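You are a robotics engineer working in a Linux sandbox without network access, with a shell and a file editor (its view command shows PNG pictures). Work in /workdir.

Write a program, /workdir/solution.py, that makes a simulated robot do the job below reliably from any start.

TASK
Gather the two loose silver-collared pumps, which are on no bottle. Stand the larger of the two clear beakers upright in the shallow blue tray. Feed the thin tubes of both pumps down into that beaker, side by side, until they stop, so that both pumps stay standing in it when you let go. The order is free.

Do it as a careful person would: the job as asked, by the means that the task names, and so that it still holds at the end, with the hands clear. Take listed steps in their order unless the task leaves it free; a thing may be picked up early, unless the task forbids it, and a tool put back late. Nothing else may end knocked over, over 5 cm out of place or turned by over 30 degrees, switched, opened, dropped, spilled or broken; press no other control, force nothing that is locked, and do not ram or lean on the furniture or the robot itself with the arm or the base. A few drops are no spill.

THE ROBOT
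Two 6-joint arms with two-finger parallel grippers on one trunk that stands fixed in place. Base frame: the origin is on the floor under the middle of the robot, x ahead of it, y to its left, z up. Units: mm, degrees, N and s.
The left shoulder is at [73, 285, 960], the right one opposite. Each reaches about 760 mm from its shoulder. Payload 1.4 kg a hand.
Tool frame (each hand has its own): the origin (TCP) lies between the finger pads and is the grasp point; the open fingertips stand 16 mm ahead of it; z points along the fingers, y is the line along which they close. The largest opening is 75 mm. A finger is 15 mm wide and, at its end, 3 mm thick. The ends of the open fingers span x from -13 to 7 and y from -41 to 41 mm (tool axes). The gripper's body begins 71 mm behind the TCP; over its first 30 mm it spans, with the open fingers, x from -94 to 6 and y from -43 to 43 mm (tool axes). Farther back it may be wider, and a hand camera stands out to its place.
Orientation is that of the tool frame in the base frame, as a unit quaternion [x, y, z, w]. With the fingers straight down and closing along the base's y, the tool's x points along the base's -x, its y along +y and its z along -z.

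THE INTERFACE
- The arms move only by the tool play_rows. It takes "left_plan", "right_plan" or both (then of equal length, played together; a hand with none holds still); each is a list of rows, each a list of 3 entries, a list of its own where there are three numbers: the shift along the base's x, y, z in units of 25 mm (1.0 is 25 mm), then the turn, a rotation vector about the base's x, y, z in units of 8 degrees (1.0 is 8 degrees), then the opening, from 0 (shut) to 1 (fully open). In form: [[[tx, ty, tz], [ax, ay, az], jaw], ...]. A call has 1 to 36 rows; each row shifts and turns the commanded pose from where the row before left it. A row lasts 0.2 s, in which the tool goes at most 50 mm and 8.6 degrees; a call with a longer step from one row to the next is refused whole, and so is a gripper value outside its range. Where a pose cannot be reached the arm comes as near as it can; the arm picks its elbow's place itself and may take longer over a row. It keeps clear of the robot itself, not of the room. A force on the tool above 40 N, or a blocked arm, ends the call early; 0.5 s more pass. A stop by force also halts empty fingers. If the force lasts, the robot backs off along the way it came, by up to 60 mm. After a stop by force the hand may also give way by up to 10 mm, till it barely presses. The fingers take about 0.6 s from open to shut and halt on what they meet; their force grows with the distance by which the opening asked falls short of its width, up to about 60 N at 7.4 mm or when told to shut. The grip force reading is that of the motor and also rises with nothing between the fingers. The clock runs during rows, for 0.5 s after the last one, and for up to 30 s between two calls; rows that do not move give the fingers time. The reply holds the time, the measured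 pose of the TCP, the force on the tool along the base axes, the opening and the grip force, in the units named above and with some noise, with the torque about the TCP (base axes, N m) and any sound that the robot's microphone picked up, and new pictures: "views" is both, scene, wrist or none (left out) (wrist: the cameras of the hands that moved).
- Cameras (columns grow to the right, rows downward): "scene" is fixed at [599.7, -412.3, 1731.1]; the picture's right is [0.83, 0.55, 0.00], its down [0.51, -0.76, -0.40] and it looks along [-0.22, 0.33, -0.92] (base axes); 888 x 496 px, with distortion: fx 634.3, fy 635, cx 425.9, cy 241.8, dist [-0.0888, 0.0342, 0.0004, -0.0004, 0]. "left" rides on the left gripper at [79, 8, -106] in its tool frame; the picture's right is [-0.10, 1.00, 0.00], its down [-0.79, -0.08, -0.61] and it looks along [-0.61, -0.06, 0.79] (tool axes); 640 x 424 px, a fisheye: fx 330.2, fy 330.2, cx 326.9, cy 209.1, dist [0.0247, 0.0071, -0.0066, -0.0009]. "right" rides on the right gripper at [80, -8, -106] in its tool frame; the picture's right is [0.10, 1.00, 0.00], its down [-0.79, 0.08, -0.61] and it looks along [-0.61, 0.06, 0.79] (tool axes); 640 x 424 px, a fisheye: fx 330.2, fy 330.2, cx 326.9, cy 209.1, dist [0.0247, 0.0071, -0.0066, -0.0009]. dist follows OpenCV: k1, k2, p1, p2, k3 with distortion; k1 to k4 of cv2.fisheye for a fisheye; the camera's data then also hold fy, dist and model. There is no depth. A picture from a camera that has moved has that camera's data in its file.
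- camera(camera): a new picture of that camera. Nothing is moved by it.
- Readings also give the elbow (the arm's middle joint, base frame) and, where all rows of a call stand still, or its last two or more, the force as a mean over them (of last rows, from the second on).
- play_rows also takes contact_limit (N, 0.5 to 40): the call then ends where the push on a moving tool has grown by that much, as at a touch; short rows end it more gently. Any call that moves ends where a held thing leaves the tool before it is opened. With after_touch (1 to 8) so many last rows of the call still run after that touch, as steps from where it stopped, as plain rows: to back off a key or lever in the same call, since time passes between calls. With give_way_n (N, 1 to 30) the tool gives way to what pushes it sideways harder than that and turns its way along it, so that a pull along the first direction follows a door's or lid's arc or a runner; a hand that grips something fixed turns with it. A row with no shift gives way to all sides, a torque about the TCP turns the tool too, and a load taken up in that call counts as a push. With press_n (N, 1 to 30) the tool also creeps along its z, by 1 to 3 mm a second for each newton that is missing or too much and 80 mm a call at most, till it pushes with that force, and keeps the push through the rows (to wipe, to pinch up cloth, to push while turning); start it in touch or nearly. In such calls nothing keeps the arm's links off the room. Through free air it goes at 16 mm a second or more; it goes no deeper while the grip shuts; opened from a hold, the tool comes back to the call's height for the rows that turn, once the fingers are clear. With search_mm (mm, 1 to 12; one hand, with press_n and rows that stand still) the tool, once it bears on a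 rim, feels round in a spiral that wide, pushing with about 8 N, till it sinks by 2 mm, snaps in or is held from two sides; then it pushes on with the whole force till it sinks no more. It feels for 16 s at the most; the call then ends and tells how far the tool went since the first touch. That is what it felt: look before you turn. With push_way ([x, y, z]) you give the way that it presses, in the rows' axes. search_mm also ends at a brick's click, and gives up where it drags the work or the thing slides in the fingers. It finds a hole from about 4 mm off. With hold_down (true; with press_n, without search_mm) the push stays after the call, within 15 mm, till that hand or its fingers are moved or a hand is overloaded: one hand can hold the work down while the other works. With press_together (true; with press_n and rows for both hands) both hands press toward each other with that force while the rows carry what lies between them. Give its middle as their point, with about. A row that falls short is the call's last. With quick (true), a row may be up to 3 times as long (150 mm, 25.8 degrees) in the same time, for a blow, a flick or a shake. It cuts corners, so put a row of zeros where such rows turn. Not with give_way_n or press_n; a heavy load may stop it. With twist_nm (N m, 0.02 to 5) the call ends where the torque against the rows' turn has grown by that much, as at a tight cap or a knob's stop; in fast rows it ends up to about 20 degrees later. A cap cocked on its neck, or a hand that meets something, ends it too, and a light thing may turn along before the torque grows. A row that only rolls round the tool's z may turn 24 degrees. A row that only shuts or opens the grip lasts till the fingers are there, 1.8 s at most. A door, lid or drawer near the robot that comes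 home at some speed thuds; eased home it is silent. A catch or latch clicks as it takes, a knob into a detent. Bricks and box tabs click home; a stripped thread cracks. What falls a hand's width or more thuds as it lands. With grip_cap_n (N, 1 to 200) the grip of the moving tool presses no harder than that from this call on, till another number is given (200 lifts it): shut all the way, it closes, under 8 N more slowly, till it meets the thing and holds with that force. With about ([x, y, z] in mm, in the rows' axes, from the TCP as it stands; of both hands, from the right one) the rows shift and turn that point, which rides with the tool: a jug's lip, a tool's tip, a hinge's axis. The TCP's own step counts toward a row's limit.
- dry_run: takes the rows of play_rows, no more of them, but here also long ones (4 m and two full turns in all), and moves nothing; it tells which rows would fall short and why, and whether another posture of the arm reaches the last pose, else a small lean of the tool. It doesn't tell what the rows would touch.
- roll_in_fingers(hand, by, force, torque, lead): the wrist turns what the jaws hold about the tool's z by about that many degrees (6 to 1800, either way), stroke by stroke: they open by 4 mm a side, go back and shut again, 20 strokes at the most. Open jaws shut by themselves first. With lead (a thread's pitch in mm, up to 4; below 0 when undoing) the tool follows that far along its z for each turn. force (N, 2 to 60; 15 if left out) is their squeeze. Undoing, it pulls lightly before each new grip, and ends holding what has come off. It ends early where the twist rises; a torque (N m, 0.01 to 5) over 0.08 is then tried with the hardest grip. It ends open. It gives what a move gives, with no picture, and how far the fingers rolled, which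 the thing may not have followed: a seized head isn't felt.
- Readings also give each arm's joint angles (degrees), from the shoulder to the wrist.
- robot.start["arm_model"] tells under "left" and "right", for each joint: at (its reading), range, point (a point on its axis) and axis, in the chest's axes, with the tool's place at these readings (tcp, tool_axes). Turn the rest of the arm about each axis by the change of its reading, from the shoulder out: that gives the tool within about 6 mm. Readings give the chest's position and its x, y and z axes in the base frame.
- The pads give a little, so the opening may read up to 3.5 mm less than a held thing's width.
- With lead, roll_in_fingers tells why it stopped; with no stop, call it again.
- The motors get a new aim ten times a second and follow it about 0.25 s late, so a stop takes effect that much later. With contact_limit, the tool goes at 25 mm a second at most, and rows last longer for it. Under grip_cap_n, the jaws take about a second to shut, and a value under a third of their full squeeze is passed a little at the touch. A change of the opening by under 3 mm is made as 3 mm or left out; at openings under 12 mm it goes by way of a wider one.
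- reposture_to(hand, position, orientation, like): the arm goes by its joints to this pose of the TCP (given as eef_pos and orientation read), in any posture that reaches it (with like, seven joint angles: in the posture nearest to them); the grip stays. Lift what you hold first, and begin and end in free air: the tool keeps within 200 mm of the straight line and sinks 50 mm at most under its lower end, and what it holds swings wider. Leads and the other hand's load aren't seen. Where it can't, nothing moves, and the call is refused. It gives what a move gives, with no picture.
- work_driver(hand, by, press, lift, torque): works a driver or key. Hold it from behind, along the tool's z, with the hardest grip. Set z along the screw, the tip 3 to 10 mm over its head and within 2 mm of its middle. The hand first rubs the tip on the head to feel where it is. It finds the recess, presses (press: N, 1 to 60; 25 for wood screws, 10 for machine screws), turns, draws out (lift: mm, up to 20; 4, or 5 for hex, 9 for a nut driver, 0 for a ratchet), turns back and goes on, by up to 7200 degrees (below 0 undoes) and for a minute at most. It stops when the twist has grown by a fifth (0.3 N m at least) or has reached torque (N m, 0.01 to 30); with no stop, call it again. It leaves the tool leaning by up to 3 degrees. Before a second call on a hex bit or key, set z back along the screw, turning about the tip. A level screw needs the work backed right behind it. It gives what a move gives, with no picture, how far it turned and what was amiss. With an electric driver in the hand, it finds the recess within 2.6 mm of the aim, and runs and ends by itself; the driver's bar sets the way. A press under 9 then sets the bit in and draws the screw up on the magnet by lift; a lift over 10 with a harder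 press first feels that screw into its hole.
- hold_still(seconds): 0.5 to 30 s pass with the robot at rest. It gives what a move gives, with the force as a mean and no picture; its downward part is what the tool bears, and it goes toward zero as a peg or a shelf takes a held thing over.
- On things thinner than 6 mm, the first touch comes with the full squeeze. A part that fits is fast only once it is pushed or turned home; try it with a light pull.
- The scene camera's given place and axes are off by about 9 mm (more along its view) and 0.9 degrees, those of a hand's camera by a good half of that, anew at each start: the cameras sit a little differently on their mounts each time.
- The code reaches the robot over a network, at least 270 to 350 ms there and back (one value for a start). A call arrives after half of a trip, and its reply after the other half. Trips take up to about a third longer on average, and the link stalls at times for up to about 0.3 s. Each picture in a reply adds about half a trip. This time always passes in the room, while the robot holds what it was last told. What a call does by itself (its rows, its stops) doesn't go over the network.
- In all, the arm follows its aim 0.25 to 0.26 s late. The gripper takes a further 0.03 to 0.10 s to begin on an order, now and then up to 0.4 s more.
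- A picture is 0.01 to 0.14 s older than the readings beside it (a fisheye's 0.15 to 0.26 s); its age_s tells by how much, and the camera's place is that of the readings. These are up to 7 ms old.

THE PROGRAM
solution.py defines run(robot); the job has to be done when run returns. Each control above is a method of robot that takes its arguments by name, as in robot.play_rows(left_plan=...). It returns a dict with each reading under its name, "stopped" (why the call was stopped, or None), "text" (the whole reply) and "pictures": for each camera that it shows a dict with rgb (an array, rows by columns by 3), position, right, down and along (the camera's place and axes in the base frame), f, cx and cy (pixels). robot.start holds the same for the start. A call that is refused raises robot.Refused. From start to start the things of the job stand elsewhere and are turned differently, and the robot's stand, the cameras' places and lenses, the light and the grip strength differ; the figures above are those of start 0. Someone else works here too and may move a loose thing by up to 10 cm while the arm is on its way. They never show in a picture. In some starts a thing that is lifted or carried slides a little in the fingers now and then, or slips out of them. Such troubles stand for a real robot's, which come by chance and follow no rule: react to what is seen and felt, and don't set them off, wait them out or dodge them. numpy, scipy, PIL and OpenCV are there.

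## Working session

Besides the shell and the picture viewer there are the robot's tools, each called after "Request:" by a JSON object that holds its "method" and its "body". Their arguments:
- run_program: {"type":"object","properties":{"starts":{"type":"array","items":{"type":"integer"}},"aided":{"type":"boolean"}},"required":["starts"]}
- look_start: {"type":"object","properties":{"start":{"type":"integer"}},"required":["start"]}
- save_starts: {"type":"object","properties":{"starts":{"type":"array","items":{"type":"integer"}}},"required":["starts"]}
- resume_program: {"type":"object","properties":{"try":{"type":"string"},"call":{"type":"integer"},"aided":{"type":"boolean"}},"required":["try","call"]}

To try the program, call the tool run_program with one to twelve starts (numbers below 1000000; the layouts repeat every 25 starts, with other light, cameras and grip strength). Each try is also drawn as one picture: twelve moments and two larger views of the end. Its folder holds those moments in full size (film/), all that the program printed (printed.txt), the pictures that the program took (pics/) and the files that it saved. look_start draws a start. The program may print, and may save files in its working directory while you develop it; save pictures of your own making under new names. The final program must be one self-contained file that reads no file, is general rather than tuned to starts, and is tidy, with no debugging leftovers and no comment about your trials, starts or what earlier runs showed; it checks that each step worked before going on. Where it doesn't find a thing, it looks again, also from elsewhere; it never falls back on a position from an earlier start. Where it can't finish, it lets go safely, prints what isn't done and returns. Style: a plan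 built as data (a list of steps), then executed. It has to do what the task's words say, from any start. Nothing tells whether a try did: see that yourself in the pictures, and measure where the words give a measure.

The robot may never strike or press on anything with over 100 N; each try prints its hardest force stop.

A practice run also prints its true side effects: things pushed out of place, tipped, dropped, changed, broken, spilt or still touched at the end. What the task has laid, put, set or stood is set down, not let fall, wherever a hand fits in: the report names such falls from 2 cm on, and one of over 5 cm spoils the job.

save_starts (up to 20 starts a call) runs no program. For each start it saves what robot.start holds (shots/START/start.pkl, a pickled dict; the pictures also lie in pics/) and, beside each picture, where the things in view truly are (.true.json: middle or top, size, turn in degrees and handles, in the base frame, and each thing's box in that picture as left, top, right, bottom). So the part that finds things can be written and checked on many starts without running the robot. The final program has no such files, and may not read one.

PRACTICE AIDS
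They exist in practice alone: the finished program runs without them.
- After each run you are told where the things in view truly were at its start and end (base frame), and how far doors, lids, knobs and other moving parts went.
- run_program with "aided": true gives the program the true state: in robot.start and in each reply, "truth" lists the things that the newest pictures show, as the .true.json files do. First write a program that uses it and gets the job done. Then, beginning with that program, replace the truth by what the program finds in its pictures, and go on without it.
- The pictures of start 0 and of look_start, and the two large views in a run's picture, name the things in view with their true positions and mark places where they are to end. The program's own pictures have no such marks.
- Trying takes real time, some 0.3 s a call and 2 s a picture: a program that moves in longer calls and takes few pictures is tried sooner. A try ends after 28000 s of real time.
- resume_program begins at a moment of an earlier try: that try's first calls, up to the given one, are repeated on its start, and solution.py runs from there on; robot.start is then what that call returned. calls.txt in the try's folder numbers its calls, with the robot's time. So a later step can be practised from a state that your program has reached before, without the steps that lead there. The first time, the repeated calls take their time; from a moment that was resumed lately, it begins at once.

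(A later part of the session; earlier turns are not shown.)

```bash
cd /workdir; cat dev/p0_head.py dev/p1_view.py dev/p2_things.py
```

```text
"""Stand the large beaker in the blue tray, then stand both loose pumps in the beaker.

The scene camera finds the things. Every hand picture is laid on the tray, whose size is
known, which tells where that hand truly is. Lengths are in mm and angles in degrees.
"""
import copy
from collections import namedtuple
from functools import partial, reduce

import cv2
import numpy as np
from scipy.optimize import least_squares
from scipy.spatial.transform import Rotation

TABLE_Z = 780.0
TRAY_HALF = np.array([120.0, 95.0])
TRAY_CORNER = 13.0
TRAY_FLOOR_Z = 784.0
TRAY_RIM_Z = 802.0
TRAY_TAPER = 6.7  # how far its foot lies within its rim
BEAKER_R = 35.0
BEAKER_FOOT_R = 31.0
BEAKER_H = 88.0
BEAKER_FLOOR = 4.0
COLLAR_R = 13.0
HEAD_END = -34.0  # along a pump, from the middle of its collar
HEAD = -22.0
TUBE_END = 113.0
FULL_OPENING = 75.0
WRIST_BALL_R = 42.0
SHUT = 2.0  # an opening under this holds nothing
TRAVEL_Z = 960.0
WORK_AREA = np.array([260.0, 470.0])  # half sides, about the tray
UP = np.array([0.0, 0.0, 1.0])

Pose = namedtuple("Pose", "at axes")
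Tray = namedtuple("Tray", "centre yaw")
Beaker = namedtuple("Beaker", "foot axis")
Pump = namedtuple("Pump", "collar way bow")  # way: toward the tube; bow: the tip's offset


class Setback(Exception):
    """Something went wrong that a fresh look and another attempt may mend."""


# ---------------------------------------------------------------- geometry
# Most functions take one thing or a whole batch of them, stacked along the first axis.

def size(v):
    return np.sqrt(np.einsum("...i,...i", v, v))


def unit(v):
    return v / np.maximum(size(v), 1e-9)[..., None]


def turn(degrees):
    """Rotation matrix of a rotation vector."""
    return Rotation.from_rotvec(degrees, degrees=True).as_matrix()


def turn_of(matrix):
    return Rotation.from_matrix(matrix).as_rotvec(degrees=True)


def toward(a, b):
    """The least rotation that takes the direction a to b."""
    axis = np.cross(a, b)
    return turn(unit(axis) * np.degrees(np.arctan2(size(axis), np.vecdot(a, b)))[..., None])


def heading(degrees):
    a = np.radians(degrees)
    return np.stack([np.cos(a), np.sin(a), 0 * a], -1)


def bearing(v):
    return np.degrees(np.arctan2(v[..., 1], v[..., 0]))


def tool_axes(yaw, pitch):
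    """Fingers down, swung forward by `pitch` (the camera goes under), then turned by `yaw`."""
    return turn(np.multiply.outer(yaw, UP)) @ turn(np.multiply.outer(180 - pitch, [0, 1, 0]))


def raised(pose, height):
    return Pose(pose.at + np.multiply.outer(height, UP), pose.axes)


def backed(pose, length):
    """The pose, drawn back along the fingers."""
    return Pose(pose.at - length * pose.axes[..., 2], pose.axes)


def carried(pose, thing):
    """A thing that is given in a pose's frame, in the world's."""
    point, *ways = (np.matvec(pose.axes, part) for part in thing)
    return type(thing)(point + pose.at, *ways)


def relative(pose, thing):
    """A thing that is given in the world's frame, in a pose's."""
    point, *ways = thing
    return type(thing)(*(np.vecmat(part, pose.axes) for part in (point - pose.at, *ways)))


def placing(held, thing, axes):
    """The pose, turned least from `axes`, that brings a held thing's place and axis to a thing's."""
    axes = toward(axes @ held[1], thing[1]) @ axes
    return Pose(thing[0] - axes @ held[0], axes)


def pick(batch, index):
    return type(batch)(*(part[index] for part in batch))


def grid(*choices):
    """All combinations of the choices, as one array for each."""
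    return [part.ravel().astype(float) for part in np.meshgrid(*choices, indexing="ij")]


# ---------------------------------------------------------------- pictures

class View:
    """A picture with its camera's pose and lens."""

    def __init__(self, picture):
        self.origin = np.array(picture["position"], float)
        self.axes = Rotation.from_matrix(
            np.array([picture["right"], picture["down"], picture["along"]]).T).as_matrix()
        self.focal = np.array([picture["f"], picture.get("fy", picture["f"])])
        self.centre = np.array([picture["cx"], picture["cy"]])
        self.lens = np.array(picture.get("dist", np.zeros(5)), float)
        self.fisheye = picture.get("model") == "fisheye"
        rgb = cv2.GaussianBlur(np.asarray(picture["rgb"], np.float32), (0, 0), 0.7)
        red, _, blue = cv2.split(rgb)
        tint = (blue - red) / (blue + red + 10)
        self.tint = tint - np.median(tint[np.abs(tint) < 0.15])  # tray > grey = 0 > wood
        self.blue = self.tint * (blue + red + 10)
        self.light = np.log(rgb.min(axis=2) + 12)
        self.size = np.array(tint.shape[::-1])
        self.open = np.ones_like(tint)  # 0 where the hand hides the room

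    def posed(self, origin, axes):
        view = copy.copy(self)
        view.origin, view.axes = origin, axes
        return view

    def placed(self, pose):
        """A view that is given in the tool frame, with the hand at a pose."""
        return self.posed(pose.at + pose.axes @ self.origin, pose.axes @ self.axes)

    def project(self, points):
        x, y, z = np.moveaxis((points - self.origin) @ self.axes, -1, 0)
        k = self.lens
        if self.fisheye:
            r = np.hypot(x, y) + 1e-9
            t = np.minimum(np.arctan2(r, z), 1.4)
            gain = t * np.polyval([k[3], k[2], k[1], k[0], 1], t * t) / r
            u, v = x * gain, y * gain
        else:
            x, y = x / z, y / z
            r2 = x * x + y * y
            gain = np.polyval([k[4], k[1], k[0], 1], r2)
            u = x * gain + 2 * k[2] * x * y + k[3] * (r2 + 2 * x * x)
            v = y * gain + 2 * k[3] * x * y + k[2] * (r2 + 2 * y * y)
        return np.stack([u, v], -1) * self.focal + self.centre

    def rays(self, pixels):
        """Lines of sight of pixels, in the camera's axes."""
        flat = (np.asarray(pixels, float).reshape(-1, 2) - self.centre) / self.focal
        k = self.lens
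        if not self.fisheye:
            flat = cv2.undistortPoints(flat[:, None], np.eye(3), k)[:, 0]
            return unit(np.c_[flat, np.ones(len(flat))])
        t = r = size(flat) + 1e-9
        for _ in range(6):
            t = r / np.polyval([k[3], k[2], k[1], k[0], 1], t * t)
        return np.c_[flat * (np.sin(t) / r)[:, None], np.cos(t)]

    def on_level(self, rays, z):
        """Where lines of sight meet the height z."""
        ways = rays @ self.axes.T
        return self.origin + ways * ((z - self.origin[2]) / np.minimum(ways[:, 2], -0.02))[:, None]

    def shows(self, pixels):
        """Whether pixels lie in the picture and beside the hand."""
        inside = np.all((pixels >= 1) & (pixels <= self.size - 2), axis=-1)
        return inside & (sample(self.open, pixels) > 0.5)

    def hide(self, points, border):
        """Leave out what lies within a border, in pixels, of some points' hull."""
        hull = cv2.convexHull(self.project(points).round().astype(np.int32))
        cv2.fillConvexPoly(self.open, hull, 0)
        cv2.polylines(self.open, [hull], True, 0, 2 * border)

    def across(self, points, along):
        """Pixels of points on a line, and the unit steps across that line in the picture."""
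        pixels = self.project(points)
        way = unit(self.project(points + along) - pixels)
        return pixels, way[..., ::-1] * [1, -1]


def sample(image, pixels):
    """Bilinear values of an image at an array of pixels of any shape."""
    flat = pixels.reshape(-1, 2).astype(np.float32)
    block = np.resize(flat, (len(flat) // 1024 + 1, 1024, 2))
    values = cv2.remap(image, block, None, cv2.INTER_LINEAR, borderMode=cv2.BORDER_REPLICATE)
    return values.ravel()[:len(flat)].reshape(pixels.shape[:-1])


def robust_fit(misfit, spread, scales):
    """Parameters, about 0 within `spread`, that null most of `misfit`."""
    x = np.zeros(len(spread))
    for scale in np.repeat(scales, 3):
        weight = 0.3 / max(scale, 1) / (1 + (misfit(x) / scale) ** 2)
        x = least_squares(lambda v: np.r_[misfit(v) * weight, v / spread], x,
                          x_scale=spread, max_nfev=4).x
    return x


def search(score, spread, first=4000, rounds=7):
    """Parameters, about 0 within `spread`, with the best score, and that score."""
    rng = np.random.default_rng(0)
    spread = np.array(spread, float)
    step = spread * 1.5 / first ** (1 / len(spread))
    tries = rng.uniform(-1, 1, (first, len(spread))) * spread
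    for shrink in 0.7 ** np.arange(rounds + 1):
        values = np.concatenate([score(part) for part in np.array_split(tries, len(tries) // 500)])
        best = tries[np.argsort(-values)[:int(8 + 50 * shrink)]]
        nearby = best[np.arange(700) % len(best)] + rng.normal(size=(700, len(spread))) * step * shrink
        tries = np.vstack([best, nearby])
    return best[0], values.max()


# ---------------------------------------------------------------- the tray

def tray_gap(tray, points):
    """Level distance of points from the tray's outline; below 0 inside it."""
    local = (points[..., :2] - tray.centre[:2]) @ turn(UP * tray.yaw)[:2, :2]
    over = np.abs(local) - TRAY_HALF + TRAY_CORNER
    return size(np.maximum(over, 0)) + np.minimum(over.max(axis=-1), 0) - TRAY_CORNER


def tray_misses(view, rays, tray):
    """How many pixels each line of sight passes outside the tray's rim, and outside its outline."""
    rim, foot = (view.on_level(rays, z) for z in (TRAY_RIM_Z, TRAY_FLOOR_Z))
    gaps = np.array([tray_gap(tray, rim), tray_gap(tray, foot) + TRAY_TAPER])
    return np.minimum.accumulate(gaps) * view.focal[0] / size(rim - view.origin)


def blue_outlines(view):
    """Lines of sight along the edge of each large blue patch."""
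    mask = cv2.morphologyEx((view.tint > 0.17).astype(np.uint8), cv2.MORPH_OPEN, np.ones((3, 3)))
    contours = cv2.findContours(mask, cv2.RETR_EXTERNAL, cv2.CHAIN_APPROX_NONE)[0]
    edges = [c[view.shows(c[:, 0]), 0] for c in contours if cv2.contourArea(c) > 250]
    return [view.rays(edge[::2]) for edge in edges if len(edge) > 20]


def outermost(view, rays):
    """Those lines of sight that do not lie in a dent of the outline, as glints and covers make."""
    level = view.on_level(rays, TRAY_RIM_Z)[:, :2].astype(np.float32)
    hull = cv2.convexHull(level)
    return rays[[cv2.pointPolygonTest(hull, point, True) < 3 for point in level.tolist()]]


def rim_edge(view, tray):
    """Lines of sight where the blue ends most sharply near the tray's expected rim."""
    corners = np.array([[1, 1, 0], [-1, 1, 0], [-1, -1, 0], [1, -1, 0]]) * [*TRAY_HALF, 0]
    corners = corners @ turn(UP * tray.yaw).T + [*tray.centre[:2], TRAY_RIM_Z]
    sides = np.roll(corners, -1, axis=0) - corners
    points = corners + np.linspace(0.08, 0.92, 50)[:, None, None] * sides
    pixels, inward = view.across(points, unit(sides))
    steps = np.arange(-6, 6.1, 0.25)
    line = pixels[..., None, :] + inward[..., None, :] * steps[:, None]
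    rise = sample(view.blue, line + inward[..., None, :]) - sample(view.blue, line - inward[..., None, :])
    edge = pixels + inward * steps[rise.argmax(axis=-1)][..., None]
    good = ((rise.max(axis=-1) > 10) & (sample(view.tint, edge + 2 * inward) > 0.15)
            & view.shows(edge - 3 * inward) & view.shows(edge + 3 * inward))
    return view.rays(edge[good]) if good.any() else np.zeros((0, 3))


def find_tray(view):
    """The tray, from a view that shows most of it, or None."""
    for rays in sorted(blue_outlines(view), key=len, reverse=True):
        rim = view.on_level(rays, TRAY_RIM_Z)[:, :2].astype(np.float32)
        (x, y), sides, yaw = cv2.minAreaRect(rim)
        if np.abs(np.sort(sides)[::-1] - 2 * TRAY_HALF).max() > 25:
            continue
        yaw += 90 * (sides[1] > sides[0])

        def tray(v):
            return Tray(np.array([x + v[0], y + v[1], TRAY_FLOOR_Z]), yaw + v[2])

        edge = rim_edge(view, tray(np.zeros(3)))
        return tray(robust_fit(lambda v: tray_misses(view, edge, tray(v))[0], np.full(3, 10.0), (4, 2)))
    return None


def shifted(view, pivot, fix):
    spin = turn(fix[3:])
    return view.posed(pivot + fix[:3] + spin @ (view.origin - pivot), spin @ view.axes)


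def register(view, tray, pivot, spread):
    """The shift and the turn about `pivot` that lay the view's picture on the tray, or None."""
    def moved(v):
        return shifted(view, pivot, v)

    near = [rays for rays in blue_outlines(view)
            if np.median(tray_gap(tray, view.on_level(rays, TRAY_RIM_Z))) < 45]
    if not near:
        return None
    outline = outermost(view, np.vstack(near))
    fix = robust_fit(lambda v: tray_misses(moved(v), outline, tray)[1], spread, (24, 10, 4))
    for _ in range(2):
        edge = rim_edge(moved(fix), tray)
        if len(edge) < 30:
            return None
        nearer = np.abs(tray_misses(moved(fix), edge, tray)).argmin(axis=0)
        fix = robust_fit(lambda v: np.choose(nearer, tray_misses(moved(v), edge, tray)), spread, (24, 4, 1))
    left = np.abs(tray_misses(moved(fix), edge, tray)).min(axis=0)
    return fix if np.mean(left < 1.2) > 0.75 else None


def ground(tray, points):
    """Height of what things stand on at these places."""
    return np.where(tray_gap(tray, points) < -8, TRAY_FLOOR_Z, TABLE_Z)


def visible_mean(values, shown, weights=1.0):
    """Mean of each row's values that are in sight; it fades as more of them are hidden."""
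    return np.sum(values * shown * weights, axis=1) / np.sum((0.65 * shown + 0.35) * weights, axis=1)


# ---------------------------------------------------------------- the beaker

def foot_ring(foot):
    return foot[..., None, :] + BEAKER_R * heading(np.arange(0, 360, 20))


def beaker_score(view, beaker, part=slice(None)):
    """How well each of many beakers' rim, floor and sides show in the view (1: everywhere)."""
    foot, axis = beaker.foot[:, None], beaker.axis[:, None]
    slant = np.cross(axis, unit(view.origin - foot - BEAKER_H / 2 * axis))
    side = unit(slant)
    front = np.cross(side, axis)
    a = np.linspace(0, 2 * np.pi, 28, endpoint=False)[:, None]
    out, around = np.cos(a) * side + np.sin(a) * front, np.cos(a) * front - np.sin(a) * side
    graze = np.clip(BEAKER_R / np.vecdot(view.origin - foot, front)[..., None], 0, 1)
    heights = np.linspace(6, BEAKER_H - 6, 12)[:, None]
    radii = np.interp(heights, [0, BEAKER_H], [BEAKER_R - 1.4, BEAKER_R + 0.3])
    lines = [(foot + BEAKER_H * axis + BEAKER_R * out, around, 1),
             (foot + BEAKER_FLOOR * axis + BEAKER_FOOT_R * out, around, 1)]
    lines += [(foot + heights * axis + radii * (graze * front + hand * np.sqrt(1 - graze ** 2) * side),
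               -hand * axis + 0 * heights, size(slant)) for hand in (1, -1)]
    lines = [(points, along, weight * np.ones(points.shape[:2])) for points, along, weight in lines[part]]
    points, along, weights = map(np.hstack, zip(*lines))
    pixels, step = view.across(points, along)
    inner, outer = pixels - 2 * step, pixels + 2 * step
    light_in, light_out = sample(view.light, inner), sample(view.light, outer)
    edge = light_in - light_out + np.abs(sample(view.tint, outer)) - np.abs(sample(view.tint, inner))
    ridge = sample(view.light, pixels) - np.maximum(light_in, light_out)
    milky = ((np.abs(sample(view.tint, inner)) < 0.25)
             & (np.abs(light_in - np.median(light_in, axis=1, keepdims=True)) < 0.4))
    return visible_mean(np.tanh(np.maximum(edge / 0.1, ridge / 0.04)) * milky, view.shows(pixels), weights)


def best_fit(shapes, score, spread, **effort):
    """The best scoring of a family of shapes, and its score."""
    best, value = search(lambda v: score(shapes(v)), spread, **effort)
    return pick(shapes(best[None]), 0), value


def best_of(fits):
    return max(fits, key=lambda fit: fit[1])


def fit_beaker(views, tray, near, spread):
    """The upright beaker within `spread` of `near` that fits best, and its score."""
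    def shapes(v):
        foot = near + np.c_[v, np.zeros(len(v))]
        foot[:, 2] = ground(tray, foot)
        return Beaker(foot, np.tile(UP, (len(v), 1)))

    def score(beakers):
        return np.mean([beaker_score(view, beakers) for view in views], axis=0)

    return best_fit(shapes, score, spread, first=int(2000 + np.prod(spread) / 3))


def refit_beaker(tray, views, beaker, spread):
    beaker, score = fit_beaker(views, tray, beaker.foot, [spread, spread])
    if score < 0.4:
        raise Setback("the beaker is not where it was")
    return beaker


def find_beaker(view, tray):
    """The likeliest upright beaker, and its score; the plain tray is not apt to feign one."""
    inside, score = fit_beaker([view], tray, tray.centre, TRAY_HALF - BEAKER_R)
    return best_of([(inside, 1.5 * score), fit_beaker([view], tray, tray.centre, WORK_AREA)])


def fit_held_beaker(view, beaker):
    """The beaker that fits best when it may have slid or swung in the fingers, and its score."""
    def fit(near, spread, part=slice(None)):
        def shapes(v):
            axis = turn(np.c_[v[:, 3:], np.zeros(len(v))]) @ near.axis
            return Beaker(near.foot + v[:, :3] + BEAKER_H * (near.axis - axis), axis)

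        return best_fit(shapes, lambda beakers: beaker_score(view, beakers, part), spread,
                        first=20000, rounds=10)

    by_rim, _ = fit(beaker, [8, 8, 14, 10, 10], part=slice(1))
    return best_of([fit(beaker, [3, 3, 5, 3, 3]), fit(by_rim, [1.5, 1.5, 1.5, 8, 8])])


# ---------------------------------------------------------------- the pumps

STARK, FAINT = 0.35, 0.12  # a tube's contrast on the table and through the beaker's wall


def tube_points(pump, lengths):
    lengths = np.asarray(lengths, float)[:, None]
    bent = (np.maximum(lengths - 20, 0) / (TUBE_END - 20)) ** 2
    return pump.collar[..., None, :] + lengths * pump.way[..., None, :] + bent * pump.bow[..., None, :]


def tube_tip(pump):
    return pump.collar + TUBE_END * pump.way + pump.bow


def is_propped(pump):
    """Whether a pump rests on something higher than the tray's rim."""
    return np.maximum(pump.collar[..., 2] - COLLAR_R, tube_tip(pump)[..., 2]) > TRAY_RIM_Z + 30


def pump_points(pump):
    """Points along a pump, and its radius at each."""
    lengths = np.linspace(HEAD_END + 6, TUBE_END, 25)
    return tube_points(pump, lengths), np.interp(lengths, [-24, -10, 10, 12, 22], [9, 13, 13, 5, 2])


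def pump_gap(pump, points):
    """Distance of points from a pump."""
    return reduce(np.minimum, (size(points - point) - radius for point, radius in zip(*pump_points(pump))))


def contrast(view, bright, *dark, full):
    """Whether the bright pixels stand out from the dark ones, from -1 to 1; 0 where hidden."""
    step = sample(view.light, bright) - np.max([sample(view.light, d) for d in dark], axis=0)
    return np.tanh(step / full) * view.shows(bright)


def tube_score(view, pump, full):
    """How well each of many pumps' thin white tube shows in the view, and how well its end."""
    points = tube_points(pump, np.r_[np.linspace(26, TUBE_END - 6, 14), TUBE_END - 2.5, TUBE_END + 3])
    pixels, step = view.across(points, pump.way[:, None])
    step *= 1 + 3 * view.focal[0] / size(points - view.origin)[..., None]
    ridge = contrast(view, pixels, pixels + step, pixels - step, full=full)[:, :-1]
    beyond = [pixels[:, -1] + aside * step[:, -1] for aside in (-0.6, 0, 0.6)]
    end = np.maximum(contrast(view, pixels[:, -2], *beyond, full=1.5 * full), 0)
    return visible_mean(ridge, view.shows(pixels[:, :-1])), end


def head_score(view, pump):
    """How well each of many pumps' white head shows in the view, at its sides and at its end."""
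    collar, way = pump.collar[:, None], pump.way[:, None]
    side = unit(np.cross(way, view.origin - collar))
    lengths, radii = np.array([[-30, -25, -21, -16]]).T, np.array([[8, 8, 8, 10]]).T
    middles = np.tile(collar + lengths * way, (1, 2, 1))
    outs = np.concatenate([side * np.ones((4, 1)), -side * np.ones((4, 1))], 1)
    radii = np.tile(radii, (2, 1))
    sides = contrast(view, view.project(middles + (radii - 2) * outs),
                     view.project(middles + (radii + 3) * outs), full=0.8)
    facing = np.sign(np.sum((view.origin - collar) * way, axis=-1, keepdims=True))
    a = np.radians([[-35], [0], [35]])
    end = collar + HEAD_END * way + 7.5 * (np.sin(a) * side + np.cos(a) * facing * np.cross(side, way))
    ends = contrast(view, view.project(end + 2 * way), view.project(end - 2.5 * way), full=0.8)
    return sides.mean(axis=1), ends.mean(axis=1)


def pump_score(views, pump, full):
    """How well each of many pumps shows in the views (1: wholly in all of them)."""
    parts = [(*tube_score(view, pump, full), *head_score(view, pump)) for view in views]
    return np.array([0.45, 0.05, 0.3, 0.2]) @ np.mean(parts, axis=0)


def fit_loose_pump(views, pump, spread_mm, spread_deg):
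    """The pump, shifted level and swung about its head, that fits best, and its score."""
    def shapes(v):
        way = turn(v[:, 2:3] * UP) @ pump.way
        collar = pump.collar + HEAD * (pump.way - way) + np.c_[v[:, :2], np.zeros(len(v))]
        return Pump(collar, way, np.cross(UP, way) * np.clip(v[:, 3:], -8, 8))

    full = FAINT if is_propped(pump) else STARK
    return best_fit(shapes, lambda pumps: pump_score(views, pumps, full),
                    [spread_mm, spread_mm, spread_deg, 7], first=6000, rounds=9)


def refit_pump(views, pump, spread):
    pump, score = fit_loose_pump(views, pump, spread, 8)
    if score < 0.25 + spread / 80:  # a wider search finds more by chance
        raise Setback("the pump is not where it was")
    return pump


def bowed_pumps(collar, tip, bow):
    """Pumps from collars toward tips, with tubes that bow by two amounts across that line."""
    chord = unit(tip - collar)
    bow = np.matvec(toward(-UP, chord)[..., :2], bow * np.minimum(7 / size(bow), 1)[:, None])
    return Pump(collar, unit(TUBE_END * chord - bow), bow)


def fit_propped_pump(views, pump):
    """The best fitting of the pumps that look like a flat one in the first view, and its score."""
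    head = pump.collar + HEAD * pump.way
    sight = unit(views[0].origin - head)
    hinge = unit(np.cross(pump.way, sight))

    def shapes(v):
        way = turn(v[:, :1] * hinge + v[:, 1:2] * sight) @ pump.way
        collar = head + (v[:, 2:5] + [55, 0, 0]) @ [sight / sight[2], hinge, pump.way] - HEAD * way
        return bowed_pumps(collar, collar + TUBE_END * way, v[:, 5:])

    def score(pumps):
        sunk = np.minimum(pumps.collar[:, 2] - 8, tube_tip(pumps)[:, 2] + 3) < TABLE_Z
        return pump_score(views, pumps, STARK) - sunk

    return best_fit(shapes, score, [75, 5, 60, 3, 6, 6, 6], first=40000, rounds=12)


def fit_held_pump(views, pump, spread):
    """The hanging pump near the given one whose tube fits best, and its score."""
    def shapes(v):
        along = v[:, :1] * unit(tube_tip(best) - best.collar)
        collar, tip = (np.c_[level, np.zeros(len(v))] + along for level in (v[:, 1:3], v[:, 3:5]))
        return bowed_pumps(best.collar + collar, tube_tip(best) + tip, v[:, 5:])

    def score(pumps):
        strayed = size((pumps.collar - pump.collar) * [1, 1, 0.5]) / spread
        tubes = np.mean([tube_score(view, pumps, FAINT) for view in views], axis=0)
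        return np.array([0.7, 0.3]) @ tubes - 0.15 * strayed ** 2

    best = pump
    for aside in (spread, 2):
        best, value = best_fit(shapes, score, [spread, aside, aside, 1.4 * aside, 1.4 * aside, 6, 6],
                               first=30000, rounds=12)
    return best, value


def fit_standing_pump(views, beaker):
    """The pump leaning in the beaker, with its tip at the floor, that fits best, and its score."""
    def shapes(v):
        out = heading(v[:, 0])
        collar, tip = (34 + v[:, 1:2]) * out, (v[:, 2:3] - 23) * out + v[:, 3:4] * np.cross(UP, out)
        tip *= np.minimum((BEAKER_R - 2) / size(tip), 1)[:, None]
        collar[:, 2] = np.sqrt(TUBE_END ** 2 - size(collar - tip) ** 2)
        floor = beaker.foot + (BEAKER_FLOOR + np.clip(v[:, 4:5] + 4, 1, 18)) * UP
        return bowed_pumps(floor + collar, floor + tip, v[:, 5:])

    return best_fit(shapes, lambda pumps: pump_score(views, pumps, FAINT), [180, 9, 12, 20, 10, 6, 6],
                    first=60000, rounds=12)


def hide_pump(views, pump, around_head=8):
    """Leave a pump out of the views, so that it is not taken for the other one."""
    ball = around_head * np.vstack([np.eye(3), -np.eye(3)])
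    for view in views:
        view.hide(tube_points(pump, np.linspace(20, TUBE_END + 2, 8)), 2)
        view.hide(np.vstack([point + ball for point in tube_points(pump, [HEAD_END + 6, -16])]), 1)


def find_standing_pumps(views, beaker):
    pumps = []
    while len(pumps) < 2:
        pump, score = fit_standing_pump(views, beaker)
        if score < 0.45:
            break
        pumps.append(pump)
        hide_pump(views, pump)
    return pumps


def on_no_bottle(view, pump):
    """Whether the wood or the tray shows close beside a lying pump."""
    side = np.cross(UP, pump.way)
    beside = tube_points(pump, np.linspace(-30, 70, 11))[:, None] + np.array([[-16], [16]]) * side
    return np.mean(np.abs(sample(view.tint, view.project(beside))) > 0.08) > 0.1


def white_heads(view, tray):
    """Where white things of a pump head's size show in the work area, if they lie flat."""
    x, y = np.meshgrid(*(np.arange(-half, half, 2.0) for half in WORK_AREA))
    points = tray.centre + np.stack([x, y, 0 * x], -1)
    points[..., 2] = ground(tray, points) + COLLAR_R
    pixels = view.project(points)
    light = cv2.morphologyEx(sample(view.light, pixels), cv2.MORPH_TOPHAT, np.ones((15, 15)))
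    white = ((light > 0.6) & view.shows(pixels)).astype(np.uint8)
    blobs = cv2.GaussianBlur(light * cv2.morphologyEx(white, cv2.MORPH_OPEN, np.ones((5, 5))), (0, 0), 3)
    return points[(blobs == cv2.dilate(blobs, np.ones((11, 11)))) & (blobs > 0.3)]


def find_loose_pumps(view, tray, close):
    """The loose pumps in view, the clearest first; `close` views tell how those at the tray rest."""
    fits = []
    for head in white_heads(view, tray):
        pump, score = fit_loose_pump([view], Pump(head - HEAD * heading(0), heading(0), np.zeros(3)), 6, 180)
        if score < 0.42 or not on_no_bottle(view, pump):
            continue
        pump, score = fit_loose_pump([view], pump, 6, 8)
        if close and tray_gap(tray, pump_points(pump)[0]).min() < 10:
            propped, value = fit_propped_pump([view, *close], pump)
            if value > max(0.45, fit_loose_pump([view, *close], pump, 4, 3)[1] + 0.08):
                pump, score = propped, value + 0.15
        fits.append((pump, score))
    return distinct([pump for pump, score in sorted(fits, key=lambda fit: -fit[1]) if score > 0.6])


def distinct(pumps):
    """The pumps without those that repeat an earlier one."""
    return [pump for k, pump in enumerate(pumps)
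            if all(size(pump.collar - other.collar) > 20 for other in pumps[:k])]
```

```bash
cd /workdir; cat dev/p3_arm.py
```

```text
# ---------------------------------------------------------------- the hand's shape

def finger_points(opening):
    """Points on each of the two fingers, in the tool frame."""
    z, back, out = grid(np.linspace(-70, 16, 13), [0, 0.5, 1], [0, 1])
    x = 6.5 + back * np.interp(z, [-70, -45, 16], [-75, -57, -13])
    y = opening / 2 + out * np.interp(z, [-60, -43, -12, 16], [24, 20.5, 7.5, 3])
    return [np.c_[x, y, z], np.c_[x, -y, z]]


def body_points():
    return np.transpose(grid(np.linspace(-94, 6, 5), np.linspace(-45, 45, 7), [-71, -86, -101]))


def hand_points(pose, opening):
    """Points on the fingers, the body and the camera of a hand at a pose."""
    camera = np.transpose(grid([55, 78, 100], [-28, 0, 28], [-92, -113, -135]))
    points = np.vstack([*finger_points(opening), body_points(), camera])
    return pose.at[..., None, :] + points @ pose.axes.mT


def wrist_points(pose):
    """The middles of balls that cover the wrist's motors, which may stand out to any side."""
    points = 55 * heading(np.arange(0, 360, 30)) + [-44, 0, -165]
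    return pose.at[..., None, :] + points @ pose.axes.mT


def finger_score(view, opening, shifts):
    """How sharply the fingers' outline shows in a view in the tool frame, for camera shifts."""
    edges = [([6.5, 2.7, 15.3], [6.5, 7.4, -11.6], 10), ([6.5, 7.4, -11.6], [6.5, 20.5, -43.4], 6),
             ([6.5, 0, 15.3], [-6.5, 0, 15.3], 4), ([-6.5, 0, 15.3], [-31.3, 0, -19.4], 10),
             ([6.5, 1.2, 15.3], [6.5, 1.8, 15.3], 3)]
    points = np.vstack([np.linspace(a, b, count + 2)[1:-1] for a, b, count in edges]) + [0, opening / 2, 0]
    along = np.vstack([np.tile(unit(np.subtract(b, a)), (count, 1)) for a, b, count in edges])
    points, along = (np.vstack([part, part * [1, -1, 1]]) for part in (points, along))
    pixels, step = view.across(points - shifts[:, None], along)
    light, tint = (sample(image, pixels + 1.5 * step) - sample(image, pixels - 1.5 * step)
                   for image in (view.light, view.tint))
    return np.sqrt(np.minimum(np.hypot(light, 2 * tint), 0.5)).mean(axis=1)


# ---------------------------------------------------------------- the arms

class Linkage:
    """An arm's kinematics, in the frame of its readings."""

    def __init__(self, start, name):
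        model = start["arm_model"][name]
        chest = Pose(np.array(start["chest position"]), np.array(start["chest axes"]).T)
        self.used = size(np.array(model["axis"])) > 0.5
        self.zero = np.array(model["at"])[self.used]
        self.low, self.high = np.array(model["range"])[self.used].T
        self.points = np.array(model["point"])[self.used] @ chest.axes.T + chest.at
        self.axes = unit(np.array(model["axis"])[self.used] @ chest.axes.T)
        self.tool = Pose(chest.axes @ model["tcp"] + chest.at, chest.axes @ np.array(model["tool_axes"]).T)

    def chain(self, joints):
        """The tool's pose, and a point on and the way of each joint's axis."""
        link = Pose(np.zeros(3), np.broadcast_to(np.eye(3), (*joints.shape[:-1], 3, 3)))
        points, axes = [], []
        for point, axis, angle in zip(self.points, self.axes, (joints - self.zero).T):
            points.append(link.at + link.axes @ point)
            axes.append(link.axes @ axis)
            spin = link.axes @ turn(np.multiply.outer(angle, axis))
            link = Pose(points[-1] - spin @ point, spin)
        tool = Pose(link.at + link.axes @ self.tool.at, link.axes @ self.tool.axes)
        return tool, np.stack(points, -2), np.stack(axes, -2)

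    def steps(self, path):
        """The tool's shift and turn from each of a path's joint angles to the next."""
        at, axes = self.chain(path)[0]
        return np.stack([np.diff(at, axis=0), turn_of(axes[1:] @ axes[:-1].mT)], 1)

    def solve(self, pose, seed=(0, 30, 80, 30, 90, 0)):
        """Joint angles for a pose, and their least distance from a limit (-1 if out of reach)."""
        joints = np.broadcast_to(np.array(seed, float), (*pose.at.shape[:-1], 6))
        for _ in range(30):
            tool, points, axes = self.chain(joints)
            miss = np.concatenate([pose.at - tool.at, 3 * turn_of(pose.axes @ tool.axes.mT)], -1)
            if size(miss).max() < 0.05:
                break
            slope = np.concatenate([np.radians(np.cross(axes, tool.at[..., None, :] - points)), 3 * axes], -1)
            step = np.linalg.solve(slope @ slope.mT + 0.02 * np.eye(6), slope @ miss[..., None])[..., 0]
            step *= 25 / np.maximum(size(step), 25)[..., None]
            joints = np.clip(joints + step, self.low, self.high)
        margin = np.minimum(joints - self.low, self.high - joints).min(axis=-1)
        return joints, np.where(size(miss) < 1, margin, -1)


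class Arm:
    """Moves a hand to poses in the world's frame, which is the scene camera's."""

    FRICTION = np.array([0.1, 0.4, 0.2, 0.1, 0.1, 0.15])  # how far each joint trails its command
    MARGIN = 5.0  # kept from the joints' limits

    def __init__(self, robot, name):
        self.robot, self.name = robot, name
        self.side = 1 if name == "left" else -1
        self.links = Linkage(robot.start, name)
        self.error = Pose(np.zeros(3), np.eye(3))  # the hand's true pose less its reading
        self.checked_at = None  # the joint angles at which that was last measured
        self.mount = np.zeros(3)  # the camera's true place on the hand less its given one
        self.calibrated = False  # whether that has been measured
        self.lag = np.zeros(6)  # the joints' commands less their readings
        self.held = None  # a thing in the tool frame
        self.source = None  # that thing and the hand's axes when it was taken
        self.failures = []  # poses that came to nothing, so that others are tried
        self.note(robot.start)
        self.opening = self.width

    def reading_in(self, reply):
        return Pose(np.array(reply[f"{self.name}_eef_pos"]),
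                    Rotation.from_quat(reply[f"{self.name}_orientation"]).as_matrix())

    def note(self, reply):
        self.reading = self.reading_in(reply)
        angles = np.array(reply[f"{self.name}_joint angles"])[self.links.used]
        self.joints = self.links.solve(self.reading, angles)[0]
        self.width = reply[f"{self.name}_grip_width"]

    def corrected(self, reading):
        return Pose(reading.at + self.error.at, self.error.axes @ reading.axes)

    @property
    def pose(self):
        return self.corrected(self.reading)

    def solve(self, pose):
        return self.links.solve(Pose(pose.at - self.error.at, self.error.axes.T @ pose.axes))

    def eased(self, pose, most=50, margin=MARGIN):
        """The pose, leaning outward no more than the arm needs in order to reach it."""
        leans = np.arange(0, most, 2.0)
        hinge = np.cross(heading(bearing(pose.at - self.links.points[0])), UP)
        poses = Pose(np.tile(pose.at, (len(leans), 1)), turn(np.outer(leans, hinge)) @ pose.axes)
        return pick(poses, np.argmax(self.solve(poses)[1] > margin))

    def play(self, rows, **options):
        jaw = min(self.opening / FULL_OPENING, 1.0)
        plan = [[(shift / 25).tolist(), (spin / 8).tolist(), jaw] for shift, spin in rows]
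        try:
            reply = self.robot.play_rows(**{f"{self.name}_plan": plan}, **options)
        except self.robot.Refused as refusal:
            raise Setback(f"the {self.name} arm's move was refused: {refusal}") from refusal
        self.note(reply)
        if self.held and self.width < SHUT:
            self.held = None
            raise Setback(f"the {self.name} hand has lost what it held")
        return reply

    def rest(self, rows=1, **options):
        return self.play(np.zeros((rows, 2, 3)), **options)

    def grip(self, opening, force=200):
        self.opening = opening
        self.rest(7, grip_cap_n=force)

    def follow(self, path, speed):
        """Go through a path of joint angles at up to `speed` mm a row, leading by the friction."""
        path = np.vstack([self.joints, path])
        way = path[-1] - path[-6:][0]
        sense = np.sign(way)
        lead = sense * np.clip(sense * self.lag * (np.abs(way) < 2.5), self.FRICTION, 2)
        knots = path + np.where(np.abs(way) > 0.08, lead, self.lag)
        knots[0] = self.joints + self.lag
        lengths = np.r_[0, np.cumsum(size(self.links.steps(knots)) @ [1, 4.5])]
        phase = np.linspace(0, np.pi, int(1.6 * lengths[-1] / speed) + 3)
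        wanted = lengths[-1] * (1 - np.cos(np.r_[phase, np.pi])) / 2
        rows = self.links.steps(np.transpose([np.interp(wanted, lengths, one) for one in knots.T]))
        self.lag = np.zeros(6)
        for part in np.array_split(rows, len(rows) // 36 + 1):
            stop = self.play(part)["stopped"]
            if stop:
                raise Setback(f"the {self.name} arm was stopped: {stop}")
        self.lag = knots[-1] - self.joints if lengths[-1] < 130 else sense * self.FRICTION

    def slide(self, goal, within=1.5, speed=15, tries=4):
        """Go straight to a pose, and again while the hand falls short of it."""
        goal = self.eased(goal, most=9, margin=0.5)
        for _ in range(tries):
            start = self.pose
            shift, spin = goal.at - start.at, turn_of(goal.axes @ start.axes.T)
            if max(size(shift), size(spin)) < within:
                break
            parts = np.linspace(0, 1, int(size(shift) / 10 + size(spin) / 3) + 2)[1:, None]
            path, margin = self.solve(Pose(start.at + parts * shift, turn(parts * spin) @ start.axes))
            if margin[-1] < 0:
                raise Setback(f"the {self.name} arm does not reach {goal.at.round()}")
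            self.follow(path, speed)

    def over(self, pose, height):
        return self.eased(raised(pose, max(height - pose.at[2], 0)))

    def swing(self, goal, height):
        """Joint angles that lead from over the hand's pose to over another without sagging."""
        path = np.linspace(*(self.solve(self.over(pose, height))[0] for pose in (self.pose, goal)), 30)
        poses = self.links.chain(path)[0]
        sag = np.linspace(*poses.at[[0, -1], 2], len(path)) - poses.at[:, 2]
        return self.links.solve(raised(poses, sag), path)[0]

    def travel(self, goal, height=TRAVEL_Z):
        """Rise to `height`, swing over to a pose and come down on it."""
        path = self.swing(goal, height)
        self.slide(self.over(self.pose, height), within=10, speed=25, tries=2)
        self.follow(path[1:], 28 if self.held else 36)
        self.slide(self.eased(goal), within=12, speed=25)

    def park(self):
        """Wait off the table, out of the scene camera's and the other arm's way."""
        spot = Pose(np.array([220.0, 400.0 * self.side, 1000.0]), tool_axes(0, 10))
        if size(self.pose.at - spot.at) > 40:
            self.travel(spot)

    def picture(self, reply=None):
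        """A view of this hand's camera in the tool frame, with the hand masked."""
        reply = reply or self.rest(views="wrist")
        view = View(reply["pictures"][self.name])
        at, axes = self.reading_in(reply)
        view = view.posed((view.origin - at) @ axes + self.mount, axes.T @ view.axes)
        for finger in finger_points(self.width):
            view.hide(finger, 3)
        view.hide(body_points(), 22)
        return view

    def calibrate(self):
        """Find the camera's place on the hand from the open fingers, seen at the start and now."""
        views = [self.picture(self.robot.start), self.picture()]
        axes = views[0].axes
        shift, _ = search(lambda v: sum(finger_score(view, self.width, v @ axes.T) for view in views),
                          [11, 11, 20], first=20000)
        self.mount += axes @ shift
        self.calibrated = True

    def look(self, tray, needs_tray=False):
        """A view in the world's frame; where it shows the tray, that corrects the hand's pose."""
        own = self.picture()
        moved = 40 if self.checked_at is None else np.abs(self.joints - self.checked_at).max()
        spread = np.repeat([25.0, 4.0], 3) * min(0.12 + moved / 45, 1)
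        fix = register(own.placed(self.pose), tray, self.pose.at, spread) if tray else None
        if fix is not None:
            self.error = Pose(self.error.at + fix[:3], turn(fix[3:]) @ self.error.axes)
            self.checked_at = self.joints
        elif needs_tray:
            self.checked_at = None
            raise Setback("the tray is not where it was")
        return own.placed(self.pose)
```

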